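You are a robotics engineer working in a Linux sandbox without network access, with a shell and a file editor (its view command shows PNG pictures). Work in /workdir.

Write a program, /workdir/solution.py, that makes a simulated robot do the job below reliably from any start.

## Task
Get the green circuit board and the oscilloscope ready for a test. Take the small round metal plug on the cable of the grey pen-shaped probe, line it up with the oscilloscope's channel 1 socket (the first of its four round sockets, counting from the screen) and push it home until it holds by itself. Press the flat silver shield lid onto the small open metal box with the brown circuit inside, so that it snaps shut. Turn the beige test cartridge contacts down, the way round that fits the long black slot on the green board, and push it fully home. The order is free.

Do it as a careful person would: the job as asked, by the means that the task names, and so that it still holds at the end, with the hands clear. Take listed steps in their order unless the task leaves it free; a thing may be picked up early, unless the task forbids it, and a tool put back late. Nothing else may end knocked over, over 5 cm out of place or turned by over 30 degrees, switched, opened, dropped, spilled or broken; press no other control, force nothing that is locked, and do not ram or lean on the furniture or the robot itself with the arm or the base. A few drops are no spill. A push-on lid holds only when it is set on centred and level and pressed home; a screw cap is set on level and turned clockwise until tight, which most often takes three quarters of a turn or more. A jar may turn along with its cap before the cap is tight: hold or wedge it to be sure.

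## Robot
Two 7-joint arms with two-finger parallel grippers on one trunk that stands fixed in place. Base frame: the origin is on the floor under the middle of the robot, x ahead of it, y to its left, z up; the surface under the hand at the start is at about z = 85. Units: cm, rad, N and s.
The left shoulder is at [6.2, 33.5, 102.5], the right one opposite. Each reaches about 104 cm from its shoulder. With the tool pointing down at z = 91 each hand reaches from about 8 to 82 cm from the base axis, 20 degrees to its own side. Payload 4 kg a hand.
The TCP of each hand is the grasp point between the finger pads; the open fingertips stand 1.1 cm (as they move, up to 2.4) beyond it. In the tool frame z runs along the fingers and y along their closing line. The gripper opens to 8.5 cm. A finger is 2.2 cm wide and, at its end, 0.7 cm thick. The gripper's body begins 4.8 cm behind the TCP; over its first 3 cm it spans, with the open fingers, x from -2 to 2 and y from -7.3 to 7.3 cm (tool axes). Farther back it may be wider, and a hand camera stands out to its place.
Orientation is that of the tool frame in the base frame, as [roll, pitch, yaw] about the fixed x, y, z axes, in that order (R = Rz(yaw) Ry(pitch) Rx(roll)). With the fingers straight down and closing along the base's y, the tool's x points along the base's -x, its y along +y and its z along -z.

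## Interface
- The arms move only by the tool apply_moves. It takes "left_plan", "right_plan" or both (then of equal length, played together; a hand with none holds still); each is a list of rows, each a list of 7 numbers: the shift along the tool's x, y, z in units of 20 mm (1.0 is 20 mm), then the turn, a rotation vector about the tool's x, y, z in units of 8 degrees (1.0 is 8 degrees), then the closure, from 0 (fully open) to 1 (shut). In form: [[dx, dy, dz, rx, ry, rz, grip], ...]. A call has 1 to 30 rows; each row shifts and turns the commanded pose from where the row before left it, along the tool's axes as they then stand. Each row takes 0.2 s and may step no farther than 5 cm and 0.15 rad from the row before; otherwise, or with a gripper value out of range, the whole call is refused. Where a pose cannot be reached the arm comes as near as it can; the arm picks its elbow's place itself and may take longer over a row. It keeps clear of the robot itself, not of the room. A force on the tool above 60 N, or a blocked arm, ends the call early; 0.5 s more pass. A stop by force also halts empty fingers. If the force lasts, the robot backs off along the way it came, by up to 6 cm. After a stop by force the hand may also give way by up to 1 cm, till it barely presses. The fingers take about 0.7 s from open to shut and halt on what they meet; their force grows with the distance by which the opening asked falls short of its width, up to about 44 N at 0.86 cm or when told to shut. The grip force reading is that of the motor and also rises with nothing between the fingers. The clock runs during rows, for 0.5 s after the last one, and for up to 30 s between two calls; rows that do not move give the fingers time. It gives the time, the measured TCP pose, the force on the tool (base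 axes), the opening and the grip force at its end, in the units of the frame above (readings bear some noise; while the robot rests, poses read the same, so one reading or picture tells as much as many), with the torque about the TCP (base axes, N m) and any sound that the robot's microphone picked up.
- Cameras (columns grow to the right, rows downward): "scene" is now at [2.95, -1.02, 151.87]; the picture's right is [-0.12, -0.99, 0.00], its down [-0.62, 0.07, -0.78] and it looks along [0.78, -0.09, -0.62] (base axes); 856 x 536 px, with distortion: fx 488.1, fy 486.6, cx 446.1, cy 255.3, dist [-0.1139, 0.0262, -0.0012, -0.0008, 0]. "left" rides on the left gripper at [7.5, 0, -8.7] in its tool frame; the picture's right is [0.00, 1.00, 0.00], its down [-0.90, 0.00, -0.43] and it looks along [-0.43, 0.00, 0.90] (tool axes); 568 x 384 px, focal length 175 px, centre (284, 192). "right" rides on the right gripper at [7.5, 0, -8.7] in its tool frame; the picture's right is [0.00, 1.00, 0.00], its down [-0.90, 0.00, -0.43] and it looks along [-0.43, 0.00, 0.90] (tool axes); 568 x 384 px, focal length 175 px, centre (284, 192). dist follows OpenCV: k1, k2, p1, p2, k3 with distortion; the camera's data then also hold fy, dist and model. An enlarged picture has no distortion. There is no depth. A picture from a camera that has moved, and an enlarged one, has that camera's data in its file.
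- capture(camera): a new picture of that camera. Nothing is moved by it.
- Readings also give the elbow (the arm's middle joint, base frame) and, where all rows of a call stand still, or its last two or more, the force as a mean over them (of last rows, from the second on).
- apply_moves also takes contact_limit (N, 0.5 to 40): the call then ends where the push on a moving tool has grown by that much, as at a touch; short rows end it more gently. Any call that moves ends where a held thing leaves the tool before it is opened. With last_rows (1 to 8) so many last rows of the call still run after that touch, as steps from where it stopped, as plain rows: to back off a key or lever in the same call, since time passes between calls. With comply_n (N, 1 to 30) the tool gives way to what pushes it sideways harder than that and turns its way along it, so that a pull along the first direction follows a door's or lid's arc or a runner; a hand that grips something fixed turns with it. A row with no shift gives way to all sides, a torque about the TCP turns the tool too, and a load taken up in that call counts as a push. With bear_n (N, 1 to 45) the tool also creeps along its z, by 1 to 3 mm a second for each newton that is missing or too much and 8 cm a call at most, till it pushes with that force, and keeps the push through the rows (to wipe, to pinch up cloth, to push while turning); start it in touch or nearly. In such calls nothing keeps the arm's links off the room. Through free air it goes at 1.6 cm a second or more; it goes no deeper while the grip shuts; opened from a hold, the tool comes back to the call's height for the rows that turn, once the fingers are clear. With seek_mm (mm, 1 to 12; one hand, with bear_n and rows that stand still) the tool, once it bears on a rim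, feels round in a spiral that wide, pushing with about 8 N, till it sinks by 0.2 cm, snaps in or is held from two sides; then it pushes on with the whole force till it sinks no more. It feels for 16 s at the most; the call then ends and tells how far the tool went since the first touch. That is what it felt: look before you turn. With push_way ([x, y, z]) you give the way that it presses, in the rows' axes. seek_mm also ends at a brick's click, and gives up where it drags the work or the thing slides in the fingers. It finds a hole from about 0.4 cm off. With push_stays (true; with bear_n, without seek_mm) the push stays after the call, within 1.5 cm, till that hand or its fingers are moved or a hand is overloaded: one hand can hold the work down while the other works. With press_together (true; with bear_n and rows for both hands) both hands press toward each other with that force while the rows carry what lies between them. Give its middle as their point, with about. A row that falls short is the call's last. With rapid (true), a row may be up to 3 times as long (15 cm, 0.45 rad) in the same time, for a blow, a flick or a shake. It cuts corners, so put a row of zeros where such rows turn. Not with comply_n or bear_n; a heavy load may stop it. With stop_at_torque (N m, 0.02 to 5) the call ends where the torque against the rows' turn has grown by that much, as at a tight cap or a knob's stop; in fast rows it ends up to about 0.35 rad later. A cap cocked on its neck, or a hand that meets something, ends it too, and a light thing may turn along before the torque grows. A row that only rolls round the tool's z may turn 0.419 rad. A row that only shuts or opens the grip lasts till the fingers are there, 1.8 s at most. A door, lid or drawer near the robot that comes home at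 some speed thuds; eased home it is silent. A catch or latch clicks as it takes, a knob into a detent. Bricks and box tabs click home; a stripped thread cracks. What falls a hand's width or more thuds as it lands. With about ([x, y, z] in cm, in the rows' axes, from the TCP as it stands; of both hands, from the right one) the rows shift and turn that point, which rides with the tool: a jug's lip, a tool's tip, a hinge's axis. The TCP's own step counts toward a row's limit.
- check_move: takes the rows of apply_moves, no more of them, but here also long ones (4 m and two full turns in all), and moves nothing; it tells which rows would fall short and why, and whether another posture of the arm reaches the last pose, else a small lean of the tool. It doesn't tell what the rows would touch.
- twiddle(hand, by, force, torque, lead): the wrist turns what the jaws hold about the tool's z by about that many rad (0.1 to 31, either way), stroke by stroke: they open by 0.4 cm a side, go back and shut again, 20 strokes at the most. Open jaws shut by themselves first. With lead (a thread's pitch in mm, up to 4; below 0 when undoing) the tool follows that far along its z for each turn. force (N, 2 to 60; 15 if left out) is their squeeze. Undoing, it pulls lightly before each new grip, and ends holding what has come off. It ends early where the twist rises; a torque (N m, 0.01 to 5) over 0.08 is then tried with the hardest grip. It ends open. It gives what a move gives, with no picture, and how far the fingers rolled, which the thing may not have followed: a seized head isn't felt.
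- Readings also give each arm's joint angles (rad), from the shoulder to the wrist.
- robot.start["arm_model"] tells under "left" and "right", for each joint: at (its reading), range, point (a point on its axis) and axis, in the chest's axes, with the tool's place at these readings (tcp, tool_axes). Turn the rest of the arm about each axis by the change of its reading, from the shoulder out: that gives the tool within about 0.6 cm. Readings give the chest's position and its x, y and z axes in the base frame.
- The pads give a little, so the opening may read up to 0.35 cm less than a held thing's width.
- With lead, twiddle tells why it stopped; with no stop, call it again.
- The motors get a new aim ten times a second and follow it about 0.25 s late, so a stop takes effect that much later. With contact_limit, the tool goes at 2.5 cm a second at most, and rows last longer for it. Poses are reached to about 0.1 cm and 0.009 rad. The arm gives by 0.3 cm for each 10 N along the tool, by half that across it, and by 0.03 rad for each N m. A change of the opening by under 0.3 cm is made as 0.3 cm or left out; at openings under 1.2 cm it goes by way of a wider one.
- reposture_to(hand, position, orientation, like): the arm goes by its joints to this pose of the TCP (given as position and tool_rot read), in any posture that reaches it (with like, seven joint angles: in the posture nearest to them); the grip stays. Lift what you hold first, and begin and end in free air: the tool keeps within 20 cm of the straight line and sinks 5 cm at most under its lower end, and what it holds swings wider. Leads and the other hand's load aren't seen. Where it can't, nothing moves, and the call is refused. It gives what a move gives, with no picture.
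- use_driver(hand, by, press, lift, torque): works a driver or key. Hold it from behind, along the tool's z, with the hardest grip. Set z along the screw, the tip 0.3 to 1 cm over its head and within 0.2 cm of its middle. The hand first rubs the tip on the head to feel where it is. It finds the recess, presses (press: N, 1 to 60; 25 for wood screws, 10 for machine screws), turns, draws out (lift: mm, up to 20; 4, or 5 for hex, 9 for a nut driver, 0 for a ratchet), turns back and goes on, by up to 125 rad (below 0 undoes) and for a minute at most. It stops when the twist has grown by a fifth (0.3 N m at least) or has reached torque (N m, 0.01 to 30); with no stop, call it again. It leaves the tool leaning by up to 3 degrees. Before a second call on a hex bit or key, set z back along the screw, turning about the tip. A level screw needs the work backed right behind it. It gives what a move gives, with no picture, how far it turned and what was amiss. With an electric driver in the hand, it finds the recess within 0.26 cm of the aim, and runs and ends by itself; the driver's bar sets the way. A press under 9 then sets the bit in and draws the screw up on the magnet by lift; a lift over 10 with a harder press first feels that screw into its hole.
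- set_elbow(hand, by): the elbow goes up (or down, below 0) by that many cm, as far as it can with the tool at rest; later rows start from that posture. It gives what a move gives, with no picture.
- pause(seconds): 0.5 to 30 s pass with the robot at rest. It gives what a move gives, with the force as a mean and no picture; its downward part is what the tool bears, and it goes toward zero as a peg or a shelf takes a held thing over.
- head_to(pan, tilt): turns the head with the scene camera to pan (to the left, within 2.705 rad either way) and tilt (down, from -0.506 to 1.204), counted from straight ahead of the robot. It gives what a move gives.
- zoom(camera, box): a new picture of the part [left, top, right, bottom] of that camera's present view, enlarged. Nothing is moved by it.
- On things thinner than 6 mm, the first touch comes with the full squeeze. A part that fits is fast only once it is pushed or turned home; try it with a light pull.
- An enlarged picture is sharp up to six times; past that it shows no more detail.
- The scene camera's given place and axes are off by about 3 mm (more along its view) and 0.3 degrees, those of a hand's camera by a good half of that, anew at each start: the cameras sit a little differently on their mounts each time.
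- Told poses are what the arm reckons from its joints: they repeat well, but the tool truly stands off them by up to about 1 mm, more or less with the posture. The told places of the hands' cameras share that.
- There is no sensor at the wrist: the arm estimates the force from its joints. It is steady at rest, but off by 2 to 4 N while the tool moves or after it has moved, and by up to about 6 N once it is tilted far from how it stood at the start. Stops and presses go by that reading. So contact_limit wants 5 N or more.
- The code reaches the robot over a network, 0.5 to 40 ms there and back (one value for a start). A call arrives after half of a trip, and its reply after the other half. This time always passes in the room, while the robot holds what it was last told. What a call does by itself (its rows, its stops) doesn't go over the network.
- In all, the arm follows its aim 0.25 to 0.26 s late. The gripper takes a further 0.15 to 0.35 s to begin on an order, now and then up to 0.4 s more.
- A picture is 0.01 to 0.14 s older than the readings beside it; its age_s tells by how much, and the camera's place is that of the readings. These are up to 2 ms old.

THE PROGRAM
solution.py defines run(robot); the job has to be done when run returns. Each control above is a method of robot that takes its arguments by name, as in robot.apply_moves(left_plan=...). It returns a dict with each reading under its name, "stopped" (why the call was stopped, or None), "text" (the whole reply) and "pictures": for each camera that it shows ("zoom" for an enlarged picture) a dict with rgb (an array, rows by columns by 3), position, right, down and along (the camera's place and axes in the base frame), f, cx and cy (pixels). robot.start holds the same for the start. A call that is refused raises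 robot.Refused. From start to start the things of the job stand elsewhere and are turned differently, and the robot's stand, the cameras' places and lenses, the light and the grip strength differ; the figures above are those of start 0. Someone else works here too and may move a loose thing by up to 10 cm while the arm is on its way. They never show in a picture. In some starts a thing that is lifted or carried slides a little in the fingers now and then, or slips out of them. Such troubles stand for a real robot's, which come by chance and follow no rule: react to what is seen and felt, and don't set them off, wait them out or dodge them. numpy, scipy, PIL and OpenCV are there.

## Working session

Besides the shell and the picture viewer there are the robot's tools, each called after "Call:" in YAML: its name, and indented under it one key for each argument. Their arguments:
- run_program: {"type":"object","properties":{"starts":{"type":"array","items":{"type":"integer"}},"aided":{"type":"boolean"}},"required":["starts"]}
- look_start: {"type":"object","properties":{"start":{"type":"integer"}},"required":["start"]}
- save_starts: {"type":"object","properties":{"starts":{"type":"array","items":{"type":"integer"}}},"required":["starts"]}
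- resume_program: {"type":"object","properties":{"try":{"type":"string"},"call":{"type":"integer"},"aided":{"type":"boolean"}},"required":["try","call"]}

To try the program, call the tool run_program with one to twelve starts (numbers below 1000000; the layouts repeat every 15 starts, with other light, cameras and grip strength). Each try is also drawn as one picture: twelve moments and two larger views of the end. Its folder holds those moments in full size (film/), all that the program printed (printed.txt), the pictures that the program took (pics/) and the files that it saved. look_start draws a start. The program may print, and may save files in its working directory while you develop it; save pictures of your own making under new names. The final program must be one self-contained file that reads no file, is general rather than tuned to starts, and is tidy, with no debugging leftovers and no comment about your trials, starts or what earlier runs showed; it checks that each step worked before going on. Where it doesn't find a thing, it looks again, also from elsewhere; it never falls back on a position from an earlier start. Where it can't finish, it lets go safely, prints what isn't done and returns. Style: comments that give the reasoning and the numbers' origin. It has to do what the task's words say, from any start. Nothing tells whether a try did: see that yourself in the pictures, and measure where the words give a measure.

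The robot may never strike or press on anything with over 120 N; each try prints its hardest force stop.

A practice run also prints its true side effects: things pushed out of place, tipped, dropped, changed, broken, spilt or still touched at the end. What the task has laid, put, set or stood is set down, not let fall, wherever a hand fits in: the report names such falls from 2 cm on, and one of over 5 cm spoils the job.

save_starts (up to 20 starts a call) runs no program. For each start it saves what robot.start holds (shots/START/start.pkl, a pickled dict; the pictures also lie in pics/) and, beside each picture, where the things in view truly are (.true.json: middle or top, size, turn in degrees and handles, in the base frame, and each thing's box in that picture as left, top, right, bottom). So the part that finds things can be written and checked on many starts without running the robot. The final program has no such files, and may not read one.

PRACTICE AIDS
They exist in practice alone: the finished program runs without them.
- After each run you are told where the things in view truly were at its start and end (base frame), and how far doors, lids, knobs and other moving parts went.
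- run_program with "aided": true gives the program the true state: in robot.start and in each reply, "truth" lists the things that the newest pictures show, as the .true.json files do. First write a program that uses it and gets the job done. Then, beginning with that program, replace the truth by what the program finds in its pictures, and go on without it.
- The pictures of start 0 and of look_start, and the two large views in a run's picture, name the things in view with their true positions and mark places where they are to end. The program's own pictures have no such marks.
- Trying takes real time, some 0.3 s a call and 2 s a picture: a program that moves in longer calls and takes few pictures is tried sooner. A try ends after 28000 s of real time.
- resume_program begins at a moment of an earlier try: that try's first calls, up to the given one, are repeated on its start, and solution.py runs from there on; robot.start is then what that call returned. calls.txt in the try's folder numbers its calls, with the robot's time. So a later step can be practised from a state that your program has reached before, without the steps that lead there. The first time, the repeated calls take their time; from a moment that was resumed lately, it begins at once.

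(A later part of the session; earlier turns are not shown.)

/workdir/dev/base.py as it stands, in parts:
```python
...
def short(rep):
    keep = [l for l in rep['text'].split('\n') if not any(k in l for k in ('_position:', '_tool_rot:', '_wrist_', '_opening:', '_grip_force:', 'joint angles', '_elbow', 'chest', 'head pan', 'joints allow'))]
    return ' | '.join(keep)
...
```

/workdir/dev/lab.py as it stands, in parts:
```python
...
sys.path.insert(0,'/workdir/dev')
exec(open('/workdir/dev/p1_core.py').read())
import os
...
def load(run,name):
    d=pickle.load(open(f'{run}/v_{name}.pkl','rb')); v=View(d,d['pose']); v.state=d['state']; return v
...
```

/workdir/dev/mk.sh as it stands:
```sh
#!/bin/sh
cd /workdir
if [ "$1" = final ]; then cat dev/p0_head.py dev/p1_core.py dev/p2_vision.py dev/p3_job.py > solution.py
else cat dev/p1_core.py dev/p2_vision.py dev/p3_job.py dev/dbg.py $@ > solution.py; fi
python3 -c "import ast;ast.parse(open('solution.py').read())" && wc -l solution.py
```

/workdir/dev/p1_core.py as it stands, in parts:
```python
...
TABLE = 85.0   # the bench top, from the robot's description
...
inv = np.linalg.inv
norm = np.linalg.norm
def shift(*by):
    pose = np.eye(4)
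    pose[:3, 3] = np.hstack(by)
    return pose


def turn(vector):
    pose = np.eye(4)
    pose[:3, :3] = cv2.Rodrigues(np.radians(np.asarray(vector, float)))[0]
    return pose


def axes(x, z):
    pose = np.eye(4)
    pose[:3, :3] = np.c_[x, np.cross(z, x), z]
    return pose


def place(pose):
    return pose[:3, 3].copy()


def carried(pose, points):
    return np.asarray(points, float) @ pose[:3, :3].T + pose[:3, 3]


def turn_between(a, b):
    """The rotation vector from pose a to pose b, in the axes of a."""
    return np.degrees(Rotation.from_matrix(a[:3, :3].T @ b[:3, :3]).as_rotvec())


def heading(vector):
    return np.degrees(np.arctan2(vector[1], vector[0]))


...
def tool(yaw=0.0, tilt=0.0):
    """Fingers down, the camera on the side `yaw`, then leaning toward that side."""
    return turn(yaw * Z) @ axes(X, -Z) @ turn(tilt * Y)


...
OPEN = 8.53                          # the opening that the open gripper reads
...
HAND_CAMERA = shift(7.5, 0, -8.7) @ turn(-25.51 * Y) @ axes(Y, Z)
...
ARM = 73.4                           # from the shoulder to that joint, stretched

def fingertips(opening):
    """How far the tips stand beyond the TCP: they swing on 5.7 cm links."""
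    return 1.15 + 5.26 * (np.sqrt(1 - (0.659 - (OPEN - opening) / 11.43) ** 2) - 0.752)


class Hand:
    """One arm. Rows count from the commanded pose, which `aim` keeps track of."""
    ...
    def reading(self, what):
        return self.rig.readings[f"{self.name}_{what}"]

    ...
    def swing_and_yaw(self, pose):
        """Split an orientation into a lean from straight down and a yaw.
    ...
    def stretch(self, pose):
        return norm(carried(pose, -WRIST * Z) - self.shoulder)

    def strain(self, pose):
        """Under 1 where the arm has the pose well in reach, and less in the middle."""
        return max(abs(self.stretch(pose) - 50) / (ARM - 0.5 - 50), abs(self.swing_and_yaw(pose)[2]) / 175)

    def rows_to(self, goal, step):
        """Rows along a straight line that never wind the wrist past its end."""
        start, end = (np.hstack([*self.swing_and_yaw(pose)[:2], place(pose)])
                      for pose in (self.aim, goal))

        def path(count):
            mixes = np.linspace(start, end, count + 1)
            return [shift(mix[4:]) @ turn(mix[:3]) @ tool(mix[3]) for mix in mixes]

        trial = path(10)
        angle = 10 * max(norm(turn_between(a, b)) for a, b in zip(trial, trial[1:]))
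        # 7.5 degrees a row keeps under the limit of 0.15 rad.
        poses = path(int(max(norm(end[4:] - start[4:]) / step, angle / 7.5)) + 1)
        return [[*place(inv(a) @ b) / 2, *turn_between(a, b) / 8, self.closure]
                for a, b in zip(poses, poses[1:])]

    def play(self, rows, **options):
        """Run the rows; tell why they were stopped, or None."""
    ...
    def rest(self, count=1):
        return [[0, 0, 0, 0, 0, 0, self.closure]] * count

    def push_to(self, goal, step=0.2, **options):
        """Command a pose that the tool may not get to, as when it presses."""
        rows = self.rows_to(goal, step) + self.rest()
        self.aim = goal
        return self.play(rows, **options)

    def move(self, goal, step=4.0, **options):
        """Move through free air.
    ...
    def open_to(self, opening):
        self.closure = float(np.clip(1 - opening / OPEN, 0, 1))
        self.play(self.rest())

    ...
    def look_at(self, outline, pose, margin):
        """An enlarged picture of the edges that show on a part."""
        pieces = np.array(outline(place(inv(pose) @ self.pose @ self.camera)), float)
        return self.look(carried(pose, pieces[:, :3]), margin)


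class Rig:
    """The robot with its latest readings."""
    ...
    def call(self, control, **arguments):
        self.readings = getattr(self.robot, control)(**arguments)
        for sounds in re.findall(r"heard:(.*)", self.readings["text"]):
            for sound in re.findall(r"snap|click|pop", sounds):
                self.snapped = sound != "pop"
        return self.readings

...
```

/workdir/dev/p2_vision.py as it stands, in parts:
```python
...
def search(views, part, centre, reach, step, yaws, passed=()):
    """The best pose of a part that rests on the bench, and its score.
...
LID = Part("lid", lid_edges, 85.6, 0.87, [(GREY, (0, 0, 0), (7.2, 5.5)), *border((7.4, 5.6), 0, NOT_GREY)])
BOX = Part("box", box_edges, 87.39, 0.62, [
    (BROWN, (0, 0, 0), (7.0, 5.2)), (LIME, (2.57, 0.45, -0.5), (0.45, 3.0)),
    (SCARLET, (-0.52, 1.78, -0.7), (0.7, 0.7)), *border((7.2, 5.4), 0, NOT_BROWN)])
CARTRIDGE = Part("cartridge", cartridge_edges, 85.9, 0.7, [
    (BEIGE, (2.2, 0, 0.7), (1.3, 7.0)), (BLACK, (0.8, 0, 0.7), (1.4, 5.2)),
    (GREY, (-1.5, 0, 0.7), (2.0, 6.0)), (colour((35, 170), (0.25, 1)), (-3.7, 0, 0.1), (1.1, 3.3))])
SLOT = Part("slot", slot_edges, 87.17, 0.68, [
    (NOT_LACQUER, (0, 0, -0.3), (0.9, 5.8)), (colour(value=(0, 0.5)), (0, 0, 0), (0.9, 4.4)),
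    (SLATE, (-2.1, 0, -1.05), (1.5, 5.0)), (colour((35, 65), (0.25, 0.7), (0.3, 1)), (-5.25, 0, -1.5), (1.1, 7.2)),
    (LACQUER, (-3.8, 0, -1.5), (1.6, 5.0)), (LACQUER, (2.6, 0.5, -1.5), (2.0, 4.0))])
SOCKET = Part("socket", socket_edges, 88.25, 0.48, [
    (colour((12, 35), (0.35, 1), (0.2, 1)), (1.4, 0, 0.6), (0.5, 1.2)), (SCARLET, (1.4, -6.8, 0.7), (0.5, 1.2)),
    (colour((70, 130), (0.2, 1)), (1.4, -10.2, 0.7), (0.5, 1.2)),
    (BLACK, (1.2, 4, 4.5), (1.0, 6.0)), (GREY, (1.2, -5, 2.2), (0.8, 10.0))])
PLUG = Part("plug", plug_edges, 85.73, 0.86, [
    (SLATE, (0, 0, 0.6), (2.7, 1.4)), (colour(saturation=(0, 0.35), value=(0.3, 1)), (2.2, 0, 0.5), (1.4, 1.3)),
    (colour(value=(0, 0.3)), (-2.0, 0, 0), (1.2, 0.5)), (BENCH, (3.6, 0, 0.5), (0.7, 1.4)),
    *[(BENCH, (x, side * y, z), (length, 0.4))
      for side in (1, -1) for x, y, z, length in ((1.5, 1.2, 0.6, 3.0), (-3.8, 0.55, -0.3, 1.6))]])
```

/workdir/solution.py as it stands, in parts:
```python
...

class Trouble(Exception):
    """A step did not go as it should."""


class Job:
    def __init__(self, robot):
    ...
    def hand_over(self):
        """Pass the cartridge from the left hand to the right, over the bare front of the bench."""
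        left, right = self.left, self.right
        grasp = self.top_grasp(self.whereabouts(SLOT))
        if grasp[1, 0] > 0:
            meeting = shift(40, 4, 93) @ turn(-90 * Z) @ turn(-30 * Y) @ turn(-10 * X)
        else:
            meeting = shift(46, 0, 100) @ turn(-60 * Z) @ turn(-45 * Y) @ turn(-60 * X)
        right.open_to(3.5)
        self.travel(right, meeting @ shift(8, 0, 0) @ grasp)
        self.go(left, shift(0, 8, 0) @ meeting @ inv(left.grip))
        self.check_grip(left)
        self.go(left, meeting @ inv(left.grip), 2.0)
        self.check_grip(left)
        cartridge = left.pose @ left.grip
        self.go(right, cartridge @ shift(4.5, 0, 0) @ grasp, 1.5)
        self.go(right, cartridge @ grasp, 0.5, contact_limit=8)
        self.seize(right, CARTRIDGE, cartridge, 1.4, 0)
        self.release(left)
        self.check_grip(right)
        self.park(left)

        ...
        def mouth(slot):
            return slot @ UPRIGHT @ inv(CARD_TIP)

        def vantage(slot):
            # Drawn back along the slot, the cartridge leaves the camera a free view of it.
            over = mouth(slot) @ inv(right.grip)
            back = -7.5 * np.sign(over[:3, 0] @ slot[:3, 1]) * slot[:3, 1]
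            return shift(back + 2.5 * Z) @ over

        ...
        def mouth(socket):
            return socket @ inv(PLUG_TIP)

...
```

```bash
cd /workdir && cp dev/p3_job.py dev/p3_job_v2.py && cat > dev/p3_job.py <<'E'


# ---------------------------------------------------------------------------
# The job
# ---------------------------------------------------------------------------

CLEAR = 104.0                              # a height of the TCP that clears all things in mid bench
RESTING = (1, 1, 0.3, 0.2, 0.2, 10)        # slack of a part on the bench: it lies level
HELD = (0.5, 0.02, 0.5, 0.06, 0.5, 0.06)   # and of a held one: it slides in the pads' plane
MATCH = 0.62                               # a true fit matches more of the edges than this

LID_SEAT = shift(0, 0, 0.45)   # the lid's top as it meets the box, from the rim
CARD_TIP = shift(-4.5, 0, 0)   # in the cartridge's frame
UPRIGHT = axes(Z, -X)          # in the slot's frame; the label says "to the gold edge"
PLUG_TIP = shift(2.97, 0, 0)


def squared(grip):
    """A part's pose in the tool as the jaws force it: centred, and flat against the pads."""
    normal = grip[:3, abs(grip[1, :3]).argmax()]
    rotation = turn(np.degrees(np.cross(normal, Y)) * np.sign(normal[1])) @ shift(-place(grip)) @ grip
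    return shift(place(grip) * (1, 0, 1)) @ rotation


def level(pose, height):
    return shift(*place(pose)[:2], height) @ turn(heading(pose[:, 0]) * Z)


class Push:
    """A held part on its way home along `way`; at `target` it meets the mouth."""

    def __init__(self, hand, target, way, home):
        self.hand, self.target, self.way, self.home = hand, target, way, home
        self.start, self.unloaded = hand.aim, hand.force
        hand.rig.snapped = False

    @property
    def depth(self):
        return (place(self.hand.pose @ self.hand.grip) - place(self.target)) @ self.way

    @property
    def force(self):
        return (self.unloaded - self.hand.force) @ self.way

    def press(self, force):
        """Push on up to a force or a snap. The arm gives 1 cm for about 20 N."""
        for _ in range(12):
            missing = force - self.force
            if self.hand.rig.snapped or missing < 1.5 or self.depth > self.home + 0.6:
                break
            if self.hand.push_to(shift(self.way * np.clip(missing / 20, 0.15, 0.4)) @ self.hand.aim):
                break

    def ease(self):
        """Take the push off, so that the hand does not lurch when it lets go."""
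        for _ in range(3):
            if self.force > 4:
                self.hand.push_to(shift(-self.way * self.force / 25) @ self.hand.aim, 0.4)

    def seek(self):
        """Feel round on the rim for the mouth."""
        self.ease()
        way = self.hand.pose[:3, :3].T @ self.way
        self.hand.play(self.hand.rest(2), bear_n=12, seek_mm=3, push_way=way.tolist())
        self.hand.aim = self.hand.pose

    def rock(self, tip, angle):
        """Tip the part about its front end, the one way in which the pads do not square it."""
        pivot = shift(carried(self.hand.grip, place(tip)))
        self.hand.push_to(self.hand.aim @ pivot @ turn(angle * Y) @ inv(pivot), 0.2)

    def withdraw(self):
        self.ease()
        if not self.hand.rig.snapped:
            self.hand.move(shift(-1.5 * self.way) @ self.start, 0.4)


class Job:
    def __init__(self, robot):
        self.rig = Rig(robot)
        self.left, self.right = self.rig.left, self.rig.right
        self.places = {}   # the latest pose of each part that has been found
        self.tiles = []    # the head's latest pictures of the bench

    # -- moving ------------------------------------------------------------

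    def go(self, hand, goal, step=4.0, **options):
        stopped = hand.move(goal, step, **options)
        if stopped:
            raise Trouble(stopped)
        if norm(place(hand.pose) - place(goal)) > 0.7:
            raise Trouble(f"the {hand.name} hand cannot reach {place(goal).round()}")

    @staticmethod
    def raised(hand, pose, height=CLEAR):
        """Drawn back along the fingers and up to a height, and in where the arm is too short."""
        way = Z - pose[:3, 2]
        pose = shift(way / way[2] * max(height - pose[2, 3], 0)) @ pose
        inward = (hand.shoulder - place(pose)) * (1, 1, 0)
        return shift(inward / norm(inward) * max(hand.stretch(pose) - ARM + 1.5, 0) * 1.3) @ pose

    def travel(self, hand, goal):
        """Go to a pose; if it is far, over the top of the things between.

        A load goes no higher than it has to, so that a fall does it no harm.
        """
        if norm(place(goal)[:2] - place(hand.aim)[:2]) > 14:
            height = CLEAR if hand.load is None else max(goal[2, 3], hand.aim[2, 3])
            for pose in (hand.aim, goal):
                if pose[2, 3] < height - 1:
                    self.go(hand, self.raised(hand, pose, height))
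        self.go(hand, goal, 3.0)

    def park(self, hand):
        """Out of the head's view and of the other hand's way; a load stays over the bench."""
        goal = shift(28, 55 * hand.side, 115) @ tool(30 * hand.side, 10)
        if hand.load:
            goal = shift(40, 36 * hand.side, hand.aim[2, 3]) @ shift(-place(hand.aim)) @ hand.aim
        if norm(place(hand.pose) - place(goal)) > 1:
            self.travel(hand, goal)

    def lift_off(self, hand):
        """Rise straight up. After a lasting push the first move only takes the load off."""
        height = hand.pose[2, 3] + 2.5
        for _ in range(4):
            if hand.pose[2, 3] < height - 0.5:
                hand.aim = hand.pose
                hand.move(shift(0, 0, 2.5) @ hand.aim, 0.8)

    # -- looking -----------------------------------------------------------

    def calibrate(self, hand):
        """Find where the camera sits on its mount from how it sees its own fingers."""
        slack = (0.3, 0.3, 0.3, 0.01, 0.01, 0.01)
        for x, y in ((38, 35), (34, 25), (36, 45)):   # over the bare front of the bench
            self.go(hand, shift(x, y * hand.side, 112) @ tool(0, 35))
            view = hand.look_at(finger_edges, hand.pose, 1.2)
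            fingers, _ = fit(view, finger_edges, hand.pose, slack, 0.6)
            fingers, match = fit(view, finger_edges, fingers, slack, 0.3)
            if match > 0.8:
                hand.camera = inv(fingers) @ view.pose
                return

    def survey(self):
        """Picture the whole bench with the head, in six overlapping tiles."""
        for hand in (self.left, self.right):
            self.park(hand)
        ways = [turn(pan * Z) @ turn(tilt * Y) for tilt, side in ((38, 1), (54, -1))
                for pan in (-34 * side, 0, 34 * side)]
        self.tiles = [self.rig.look(self.rig.head_place + 100 * way[:3, 0], 46) for way in ways]

    def whereabouts(self, part, passed=()):
        """Where a part was last seen; the head's pictures tell it to about 1 cm."""
        for again in (False, True):
            if part not in self.places:
                if again or not self.tiles:
                    self.survey()
                pose = locate(self.tiles, part, (64, 0), (32, 75), passed)
                if pose is not None:
                    self.places[part] = pose
        if part not in self.places:
            raise Trouble(f"the {part.name} is nowhere to be seen")
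        return self.places[part]

    def measure(self, hand, part, guess):
        """A resting part's exact pose from a close picture, or None."""
        view = hand.look_at(part.edges, guess, 1.0)
        guesses = [guess, guess @ turn(180 * Z)] if part is LID else [guess]
        pose, match = max((fit(view, part.edges, g, RESTING) for g in guesses), key=lambda f: f[1])
        if match < MATCH or abs(pose[2, 3] - part.height) > 0.6:
            return None
        self.places[part] = level(pose, pose[2, 3])
        return self.places[part]

    def inspect(self, hand, part, vantage):
        """Bring a hand to `vantage(pose)` over a part and measure the part from there.

        The part may have been moved meanwhile, so the hand first searches round
        the place and follows; failing that, the head looks over the bench anew.
        """
        passed = []
        for attempt in range(6):
            guess = self.whereabouts(part, passed)
            self.travel(hand, vantage(guess) @ shift(0, 0.7 * (attempt % 3), -0.7 * (attempt % 3)))
            seen = locate([hand.look([place(guess)], 13)], part, place(guess), (11, 11))
            if seen is not None and norm(place(seen) - place(guess)) > 1.8:
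                self.places[part] = seen
                continue
            pose = None if seen is None else self.measure(hand, part, seen)
            if pose is not None:
                return pose
            if seen is None or attempt % 2:
                passed = [place(guess)] if attempt % 2 and not passed else []
                del self.places[part]
                self.tiles = []
        raise Trouble(f"the {part.name} cannot be made out")

    def check_grip(self, hand):
        """Measure how the held part lies in the fingers; its weight may have drawn it down."""
        part, grip = hand.load, squared(hand.grip)
        view = hand.look_at(part.edges, hand.pose @ grip, 1.3)
        down = hand.pose[2, :3] * (-1, 0, -1)
        down /= max(norm(down), 0.1)

        def best(slides):
            # Of two fits that match alike, the one nearer to the known grip is likelier.
            fits = [fit(view, part.edges, hand.pose @ shift(slide) @ grip, HELD, frame=hand.pose) for slide in slides]
            return max(fits, key=lambda f: f[1] - 0.04 * norm(place(f[0]) - place(hand.pose @ grip)))

        pose, match = best(np.outer((0, 0.35, 0.7, 1.05), down))
        if match < MATCH + 0.1:
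            pose, match = best(itertools.product(np.arange(-3, 4) * 0.4, [0], np.arange(-2, 4) * 0.4))
        if match < MATCH - 0.15:
            raise Trouble(f"the {part.name} does not show in the {hand.name} hand")
        hand.grip = inv(hand.pose) @ pose

    # -- taking and letting go ---------------------------------------------

    def seize(self, hand, part, pose, width, opening):
        """Shut the fingers toward `opening`; they must stop at the part's `width`."""
        hand.open_to(opening)
        if abs(hand.reading("opening") - width) > 0.35:   # what the pads may give
            raise Trouble(f"the {hand.name} hand missed the {part.name}")
        hand.load, hand.taken, hand.width = part, hand.pose, width
        hand.grip = squared(inv(hand.pose) @ pose)

    def pick(self, hand, part, grasp, width, gap, opening):
        """Take a part from the bench; `grasp(pose)` gives the tool's pose for it.

        The parts are low, so the open fingers feel for the bench and then rise by
        as much as their tips will swing down in shutting.
        """
        hand.open_to(width + gap)
        pose = self.inspect(hand, part, lambda pose: grasp(pose) @ shift(-2, 0, -8))
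        self.go(hand, grasp(pose) @ shift(0, 0, -3.5), 2.0)
        pose = self.measure(hand, part, pose)
        if pose is None:
            raise Trouble(f"the {part.name} is no longer under the hand")
        self.go(hand, shift(0, 0, 1.6) @ grasp(pose), 1.0)
        self.go(hand, shift(0, 0, 0.2) @ grasp(pose), 0.4, contact_limit=8)
        swing = (fingertips(width) - fingertips(width + gap)) * -hand.pose[2, 2]
        hand.move(shift(0, 0, -swing - 0.8) @ grasp(pose), 0.12, contact_limit=5)
        self.go(hand, shift(0, 0, swing + 0.1) @ hand.aim, 0.2)
        self.seize(hand, part, pose, width, opening)
        self.go(hand, shift(0, 0, 1.0) @ hand.aim, 0.8)

    def release(self, hand, back=5):
        """Open a little wider than the part and draw back along the fingers."""
        hand.open_to(min(hand.width + (0.6 if hand.width > 7 else 1.6), OPEN))
        hand.load, hand.aim = None, hand.pose
        hand.move(hand.aim @ shift(0, 0, -back), 1.0)

    def lay_back(self, hand):
        """Set the load down on the bench under the place where it was taken."""
        self.travel(hand, shift(0, 0, 3) @ hand.taken)
        hand.move(shift(0, 0, TABLE - hand.aim[2, 3]) @ hand.aim, 0.5, contact_limit=5)
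        self.release(hand)

    # -- pushing home ------------------------------------------------------

    def line_up(self, hand, target, way):
        """Bring the held part to 0.3 cm short of `target`.

        Several short moves one way let the aim make up for the joints' friction.
        """
        self.go(hand, shift(-1.8 * way) @ target @ inv(hand.grip), 1.5)
        self.check_grip(hand)
        for gap in (1.1, 0.6, 0.3):
            self.go(hand, shift(-gap * way) @ target @ inv(hand.grip), 0.3)

    def insert(self, hand, mouth, way, tip, home, probe):
        """Push the held part's `tip` into a mouth till it snaps, `home` cm in.

        A push of `probe` N takes it well in, unless it sits on the rim.
        """
        self.line_up(hand, mouth @ inv(tip), way)
        push = Push(hand, mouth @ inv(tip), way, home)
        push.press(probe)
        if not self.rig.snapped:
            self.check_grip(hand)
            astray = norm(np.cross(carried(hand.pose @ hand.grip, place(tip)) - place(mouth), way))
            if push.depth < 0.3 and astray < 0.3:
                push.seek()
        for angle in (0, 2.5, -5, 7.5, -10):   # the catch only takes a part that stands straight
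            if not self.rig.snapped and push.depth > 0.3:
                push.rock(tip, angle)
                push.press(30)
        self.finish(hand, push)

    def finish(self, hand, push):
        """Let go of a part that has snapped home, and see that it stays."""
        part = hand.load
        push.withdraw()
        if not self.rig.snapped:
            raise Trouble(f"the {part.name} did not snap home")
        pose = hand.pose @ hand.grip
        self.release(hand, 3)
        _, match = fit(hand.look_at(part.edges, pose, 1.3), part.edges, pose, (0.3, 0.3, 0.3, 1, 1, 1), 0.5)
        if not self.rig.snapped or match < 0.0:
            raise Trouble(f"the {part.name} does not stay")

    # -- the lid -----------------------------------------------------------

    def lid_grasp(self, lid):
        """Fingers down over its two short edges, their tips 1 mm above the mat."""
        grasps = [lid @ shift(0, 0, fingertips(7.36) - 0.3) @ tool(yaw) for yaw in (90, -90)]
        return min(grasps, key=self.left.strain)

    def shut_lid(self):
        hand = self.left
        if hand.load is None:
            # Asked for 0.75 cm under its width, the jaws squeeze as hard as they can.
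            self.pick(hand, LID, self.lid_grasp, 7.36, 1.1, 6.6)
            self.go(hand, shift(0, 0, 2.8) @ hand.aim, 1.5)
            self.check_grip(hand)

        def seat(box):
            return hand.first_in_reach([box @ LID_SEAT @ turn(yaw * Z) for yaw in (0, 180)],
                                       lambda lid: lid @ inv(hand.grip))

        # Drawn back 7 cm, the lid leaves the camera a free view straight down into the box.
        box = self.inspect(hand, BOX, lambda box: shift(0, 0, 1.8) @ seat(box) @ inv(hand.grip) @ shift(-7, 0, 0))
        self.line_up(hand, seat(box), -Z)
        push = Push(hand, seat(box), -Z, 0.3)
        push.press(30)
        self.finish(hand, push)

    # -- the cartridge -----------------------------------------------------

    def cartridge_grasp(self, cartridge):
        """By its two narrow sides, leaning back 33 degrees: for reach, and to leave its top free."""
        return cartridge @ shift(-0.4, 0, 1.37) @ tool(0, 33)

    def hand_over(self):
        """Pass the cartridge to the right hand, over the bare front of the bench.

        That hand takes it by its faces, from the top, and leans along the slot no
        more than it has to for reach.
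        """
        left, right = self.left, self.right
        seated = self.whereabouts(SLOT) @ UPRIGHT @ inv(CARD_TIP)
        grasps = [shift(1.6, 0, 0) @ axes(Y, -X) @ turn(lean * Y) for lean in sorted(range(-36, 16, 2), key=abs)]
        grasp = right.first_in_reach(grasps, lambda grasp: seated @ grasp)
        meeting = shift(40, 4, 92) @ turn(-90 * Z) @ turn(-30 * Y) @ turn(-10 * X)
        right.open_to(3.5)
        self.travel(right, meeting @ shift(9, 0, 0) @ grasp)
        self.go(left, shift(50, 32, 0) @ turn(-45 * Z) @ shift(0, 0, left.aim[2, 3]) @ tool(0, 33), 3.0)
        self.go(left, shift(0, 8, 0) @ meeting @ inv(left.grip), 3.0)
        self.check_grip(left)
        self.go(left, meeting @ inv(left.grip), 2.0)
        self.go(right, meeting @ shift(5, 0, 0) @ grasp, 1.5)
        self.check_grip(left)
        cartridge = left.pose @ left.grip
        self.go(right, cartridge @ shift(4.5, 0, 0) @ grasp, 1.5)
        self.go(right, cartridge @ grasp, 0.5, contact_limit=8)
        self.seize(right, CARTRIDGE, cartridge, 1.4, 0)
        self.release(left)
        self.check_grip(right)
        self.park(left)

    def slot_vantage(self, slot):
        """Drawn back along the slot till the camera sees all of it past the cartridge's corner."""
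        hand = self.right
        above = shift(0, 0, 2.5) @ slot @ UPRIGHT @ inv(CARD_TIP)
        vantages = []
        for lean in range(0, -31, -3):
            swung = above @ inv(hand.grip) @ turn(lean * Y)
            eye = carried(inv(slot) @ swung, place(hand.camera))
            corner = carried(inv(slot) @ swung @ hand.grip, (-2.9, 3.6, 0))
            hidden = corner[1] - (eye[1] - corner[1]) * corner[2] / (eye[2] - corner[2])
            vantages.append(shift(-(hidden + 3.5) * slot[:3, 1]) @ swung)
        return hand.first_in_reach(vantages)

    def seat_cartridge(self):
        left, right = self.left, self.right
        if right.load is None:
            if left.load is None:
                # Opened no wider than this, the fingers stay clear of the power supply beside it.
                self.pick(left, CARTRIDGE, self.cartridge_grasp, 7.2, 0.65, 0)
                self.go(left, shift(-4, -2, 3) @ left.aim, 2.0)
                self.check_grip(left)
            self.hand_over()
        slot = self.inspect(right, SLOT, self.slot_vantage)
        self.insert(right, slot @ UPRIGHT, -Z, CARD_TIP, 0.9, 22)

    # -- the plug ----------------------------------------------------------

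    def plug_grasp(self, plug, lean):
        """By the dark body, from behind, the fingers' lower corners just off the bench."""
        tips = shift(0.8, 0, 1.1 * np.sin(np.radians(lean)) - 0.6)
        return plug @ tips @ tool(0, lean) @ shift(0, 0, -fingertips(1.48))

    def hold_scope(self, socket):
        """Press on the oscilloscope's top: it slides at 11 N, and the plug needs 20."""
        hand = self.left
        top = hand.first_in_reach([socket @ shift(4.3, 6, 14.4) @ tool(-35, lean) @ shift(0, 0, -fingertips(0))
                                   for lean in range(40, 66, 2)])
        hand.open_to(0)
        self.travel(hand, shift(-8, 4, 6) @ top)
        self.go(hand, shift(0, 0, 2.5) @ top, 2.0)
        if not hand.move(shift(0, 0, -1.5) @ top, 0.4, contact_limit=6):
            raise Trouble("the left hand did not meet the oscilloscope's top")
        way = hand.pose[:3, :3].T @ (-Z - 0.1 * socket[:3, 0])
        hand.play(hand.rest(4), bear_n=30, push_way=way.tolist(), push_stays=True)

    def connect_plug(self):
        hand = self.right
        socket = self.whereabouts(SOCKET)
        if hand.load is None:
            # The least lean that reaches the socket keeps the hand highest over the board.
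            pushed = socket @ shift(2.5, 0, 0) @ inv(PLUG_TIP)
            lean = hand.first_in_reach(range(40, 66), lambda lean: self.plug_grasp(pushed, lean))
            self.pick(hand, PLUG, lambda pose: self.plug_grasp(pose, lean), 1.48, 1.7, 0)
            self.check_grip(hand)
            # The cable has to pass in front of the soldering iron that stands between.
            self.go(hand, shift(56, place(hand.aim)[1] + 6, 97) @ tool(0, lean))
            self.go(hand, shift(55, place(socket)[1] - 26, 97) @ tool(0, lean))
            self.go(hand, shift(66, place(socket)[1] - 2, 98) @ tool(0, lean))
        socket = self.inspect(hand, SOCKET, lambda socket: socket @ shift(-5, 0, 5) @ inv(hand.grip @ PLUG_TIP))
        self.hold_scope(socket)
        self.go(hand, socket @ shift(-3, 0, 2) @ inv(hand.grip @ PLUG_TIP), 1.5)
        socket = self.measure(hand, SOCKET, socket)
        if socket is None:
            raise Trouble("the socket is no longer in front of the plug")
        self.insert(hand, socket, socket[:3, 0], PLUG_TIP, 1.25, 11)
        self.go(hand, shift(-2, 0, 6) @ hand.aim, 2.0)
        self.lift_off(self.left)

    # -- the whole ---------------------------------------------------------

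    def recover(self):
        """After trouble: see what the hands still hold, and get the empty ones clear."""
        for hand in (self.left, self.right):
            hand.aim = hand.pose
            if hand.load:
                hand.play(hand.rest(3))   # empty jaws need a moment to run shut
                if abs(hand.reading("opening") - hand.width) > 0.35:
                    self.places[hand.load] = level(hand.pose @ hand.grip, hand.load.height)
                    self.tiles, hand.load = [], None
            if hand.load is None and hand.pose[2, 3] < CLEAR + 2:
                hand.open_to(min(hand.reading("opening") + 0.6, OPEN))
                self.lift_off(hand)
                hand.move(self.raised(hand, hand.aim), 1.5)

    def attempt(self, step):
        for _ in range(5):
            try:
                step()
                return True
            except Trouble as trouble:
                print(f"Trouble: {trouble}.")
                self.recover()
        for hand in (self.left, self.right):
            if hand.load:
                self.lay_back(hand)
        return False


def run(robot):
    job = Job(robot)
    for hand in (job.left, job.right):
        job.calibrate(hand)
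        job.park(hand)
    # The plug comes last, so that its cable never lies in the way.
    steps = {"shutting the lid": job.shut_lid, "seating the cartridge": job.seat_cartridge,
             "connecting the plug": job.connect_plug}
    undone = [name for name, step in steps.items() if not job.attempt(step)]
    for hand in (job.left, job.right):
        hand.move(shift(-8, 0, 2) @ job.raised(hand, hand.aim))
    print("Not done: " + ", ".join(undone) + "." if undone else "All three steps are done.")
E
python3 - <<'E'
import re
p='/workdir/dev/p1_core.py'; s=open(p).read()
s=s.replace('''def fingertips(opening):''','''class Trouble(Exception):
    """A step did not go as it should."""


def fingertips(opening):''')
s=s.replace('''    def rows_to(self, goal, step):''','''    def first_in_reach(self, choices, pose_for=np.asarray):
        """The first choice whose pose leaves the arm some room, else the least strained."""
        return min(choices, key=lambda choice: max(self.strain(pose_for(choice)), 0.93))

    def rows_to(self, goal, step):''')
s=s.replace('''        self.readings = getattr(self.robot, control)(**arguments)
''','''        try:
            self.readings = getattr(self.robot, control)(**arguments)
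        except self.robot.Refused as refusal:
            raise Trouble(f"a call was refused: {refusal}") from refusal
''')
open(p,'w').write(s)
E
cat > dev/dbg.py <<'E'

# ------------------------------------------------------------ development only
import pickle as _pk, traceback as _tb
np.set_printoptions(precision=2, suppress=True, linewidth=200)
_S = dict(n=0, rig=None, calls=0, fits=[], log=open('log.txt', 'w'))
def _six(p): return np.r_[place(p), turn_between(np.eye(4), p)]
def _p(*a, loud=False):
    t = '%5.1f' % (_S['rig'].readings['time'] if _S['rig'] else 0)
    print(t, *a, file=_S['log'], flush=True)
    if loud: _print(t, *a)
_print = print
def _say(*a): _p('#%d' % _S['calls'], *a, loud=True)
_call = Rig.call
def call(self, control, **a):
    _S['rig'] = self; _S['calls'] += 1
    r = _call(self, control, **a)
    extra = [l[:150] for l in r['text'].split('\n') if any(k in l for k in ('heard', 'reach', 'short', 'seek', 'sank', 'felt', 'slid')) and not l.startswith('stopped')]
    if r['stopped'] or extra: _p('  call', _S['calls'], 'STOP' if r['stopped'] else '', (r['stopped'] or '')[:90], extra)
    return r
Rig.call = call
_zoom = Rig.zoom
def zoom(self, *a):
    _S['calls'] += 1
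    return _zoom(self, *a)
Rig.zoom = zoom
_look = Hand.look
def look(self, points, margin):
    v = _look(self, points, margin); _S['n'] += 1; v.n = _S['n']; v.tcp = self.pose; v.hand = self.name; _S['fits'] = []; _S['view'] = v
    return v
Hand.look = look
def _keep(tag, **more):
    v = _S['view']
    _pk.dump(dict(rgb=v.rgb.astype(np.uint8), f=v.f, cx=v.centre[0], cy=v.centre[1], pose=v.pose, tcp=v.tcp, hand=v.hand, fits=_S['fits'], **more), open(f'v_{v.n:02d}_{tag}.pkl', 'wb'))
_fit = fit
def fit(view, outline, guess, slack, reach=0.3, frame=None):
    p, q = _fit(view, outline, guess, slack, reach, frame); _S['fits'].append((guess, p, q)); return p, q
_locate = locate
def locate(views, part, centre, reach, passed=()):
    p = _locate(views, part, centre, reach, passed)
    s = search(views, part, place(p), (.1, .1), .1, [heading(p[:, 0])])[1] if p is not None else 0
    _p('locate', part.name, 'head' if len(views) > 1 else f'v{views[0].n}', None if p is None else np.r_[place(p)[:2], heading(p[:, 0])], '%.2f' % s)
    if len(views) == 1: _keep('wide_' + part.name, centre=centre)
    return p
def _wrap(cls, name):
    old = getattr(cls, name)
    def deco(f):
        setattr(cls, name, lambda self, *a, **k: f(old, self, *a, **k))
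    return deco
@_wrap(Job, 'measure')
def _(old, self, hand, part, guess, *a):
    p = old(self, hand, part, guess, *a); _keep('at_' + part.name, result=p)
    _p('measure', part.name, f"v{_S['n']}", None if p is None else np.r_[place(p), heading(p[:, 0])], 'match', np.array([f[2] for f in _S['fits']])[:6])
    return p
@_wrap(Job, 'check_grip')
def _(old, self, hand):
    was = hand.grip
    try: old(self, hand)
    finally:
        _keep('held_' + hand.load.name + '_' + hand.name, old=was, grip=hand.grip)
        d = hand.grip @ inv(was); m = place(hand.grip) - place(was)
        _p('SLID' if norm(m) > .22 else 'grip', hand.name, hand.load.name, f"v{_S['n']}", m, turn_between(np.eye(4), d), 'match %.2f' % max(f[2] for f in _S['fits']), len(_S['fits']), 'open', hand.reading('opening'))
def _off(push):
    hand = push.hand; tip = {CARTRIDGE: CARD_TIP, PLUG: PLUG_TIP}.get(hand.load, np.eye(4))
    return _six(inv(push.target @ tip) @ hand.pose @ hand.grip @ tip)
@_wrap(Push, '__init__')
def _(old, self, hand, *a):
    old(self, hand, *a); _S['push'] = self
    _p('lined up', hand.load.name, 'call', _S['calls'], _off(self), 'twist %.0f strain %.2f lean %.0f q7 %.0f' % (hand.swing_and_yaw(hand.pose)[2], hand.strain(hand.pose), norm(hand.swing_and_yaw(hand.pose)[0]), np.degrees(hand.reading('joint angles')[6])))
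@_wrap(Hand, 'push_to')
def _(old, self, goal, step=.2, **o):
    r = old(self, goal, step, **o); push = _S.get('push')
    if push and push.hand is self and self.load: _p('   push d %.2f' % push.depth, _off(push), 'F', self.force - push.unloaded, 'left F', self.rig.left.force if self.load is PLUG else '')
    return r
@_wrap(Push, 'seek')
def _(old, self):
    _p('SEEK', self.hand.load.name); old(self); _p('   sought d %.2f' % self.depth, _off(self))
@_wrap(Job, 'finish')
def _(old, self, hand, push):
    name = hand.load.name; n = _S['n']
    try: old(self, hand, push)
    finally:
        _S['push'] = None
        if _S['n'] > n and _S['fits']:
            _keep('done_' + name); g, p, q = max(_S['fits'], key=lambda f: f[2])
            _p('DONE', name, 'call', _S['calls'], 'by sight moved', _six(inv(g) @ p), 'match %.2f' % q, 'at', place(p))
@_wrap(Job, 'calibrate')
def _(old, self, hand):
    old(self, hand); _keep('fingers_' + hand.name); _p('camera', hand.name, place(hand.camera) - place(HAND_CAMERA), 'match %.2f' % _S['fits'][-1][2])
@_wrap(Job, 'seize')
def _(old, self, hand, part, pose, *a):
    try: old(self, hand, part, pose, *a)
    finally: _p('seize', part.name, 'call', _S['calls'], 'opening', hand.reading('opening'), 'grip', hand.reading('grip_force'), 'F', hand.force, 'tcp z %.2f' % hand.pose[2, 3], 'in tool', place(inv(hand.pose) @ pose))
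def print(*a, **k):
    if 'file' in k: _print(*a, **k)
    else: _say(*[str(x)[:130] for x in a])
_run = run
def run(robot):
    try: _run(robot)
    except Exception: _print(_tb.format_exc()); _p(_tb.format_exc())
E
dev/mk.sh
```

```text
1132 solution.py
```

```bash
cd /workdir && python3 - <<'E'
p='/workdir/dev/p3_job.py'; s=open(p).read()
def rep(a,b):
    global s
    assert s.count(a)==1,a
    s=s.replace(a,b)
rep('''        self.go(left, shift(50, 32, 0) @ turn(-45 * Z) @ shift(0, 0, left.aim[2, 3]) @ tool(0, 33), 3.0)
''','')
rep('shift(40, 4, 92)','shift(40, 4, 93)')
rep('''    def withdraw(self):
        self.ease()
        if not self.hand.rig.snapped:
            self.hand.move(shift(-1.5 * self.way) @ self.start, 0.4)
''','''    def withdraw(self):
        """Back out step by step, for the catch may still take as the push comes off."""
        self.ease()
        for _ in range(8):
            if not self.hand.rig.snapped and self.depth > -1.2:
                self.hand.push_to(shift(-0.5 * self.way) @ self.hand.aim, 0.5)
''')
rep('''        self.start, self.unloaded = hand.aim, hand.force
''','''        self.unloaded = hand.force
''')
rep('''        self.hold_scope(socket)
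        self.go(hand, socket @ shift(-3, 0, 2) @ inv(hand.grip @ PLUG_TIP), 1.5)
        socket = self.measure(hand, SOCKET, socket)
        if socket is None:
            raise Trouble("the socket is no longer in front of the plug")
        self.insert(hand, socket, socket[:3, 0], PLUG_TIP, 1.25, 11)
        self.go(hand, shift(-2, 0, 6) @ hand.aim, 2.0)
        self.lift_off(self.left)
''','''        try:
            self.hold_scope(socket)
            self.go(hand, socket @ shift(-3, 0, 2) @ inv(hand.grip @ PLUG_TIP), 1.5)
            socket = self.measure(hand, SOCKET, socket)
            if socket is None:
                raise Trouble("the socket is no longer in front of the plug")
            self.insert(hand, socket, socket[:3, 0], PLUG_TIP, 1.25, 11)
        finally:
            self.lift_off(self.left)
''')
rep('''            if hand.load is None and hand.pose[2, 3] < CLEAR + 2:
                hand.open_to(min(hand.reading("opening") + 0.6, OPEN))
                self.lift_off(hand)
                hand.move(self.raised(hand, hand.aim), 1.5)
''','''            if hand.load is None and hand.pose[2, 3] < CLEAR:
                hand.open_to(min(hand.reading("opening") + 0.6, OPEN))
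                hand.move(hand.aim @ shift(0, 0, -5), 1.5)
''')
rep('''        hand.move(shift(-8, 0, 2) @ job.raised(hand, hand.aim))
''','''        hand.move(job.raised(hand, hand.aim), 2.0)
        hand.move(shift(-8, 0, 2) @ hand.aim)
''')
open(p,'w').write(s)
E
dev/mk.sh
```

```text
1134 solution.py
```

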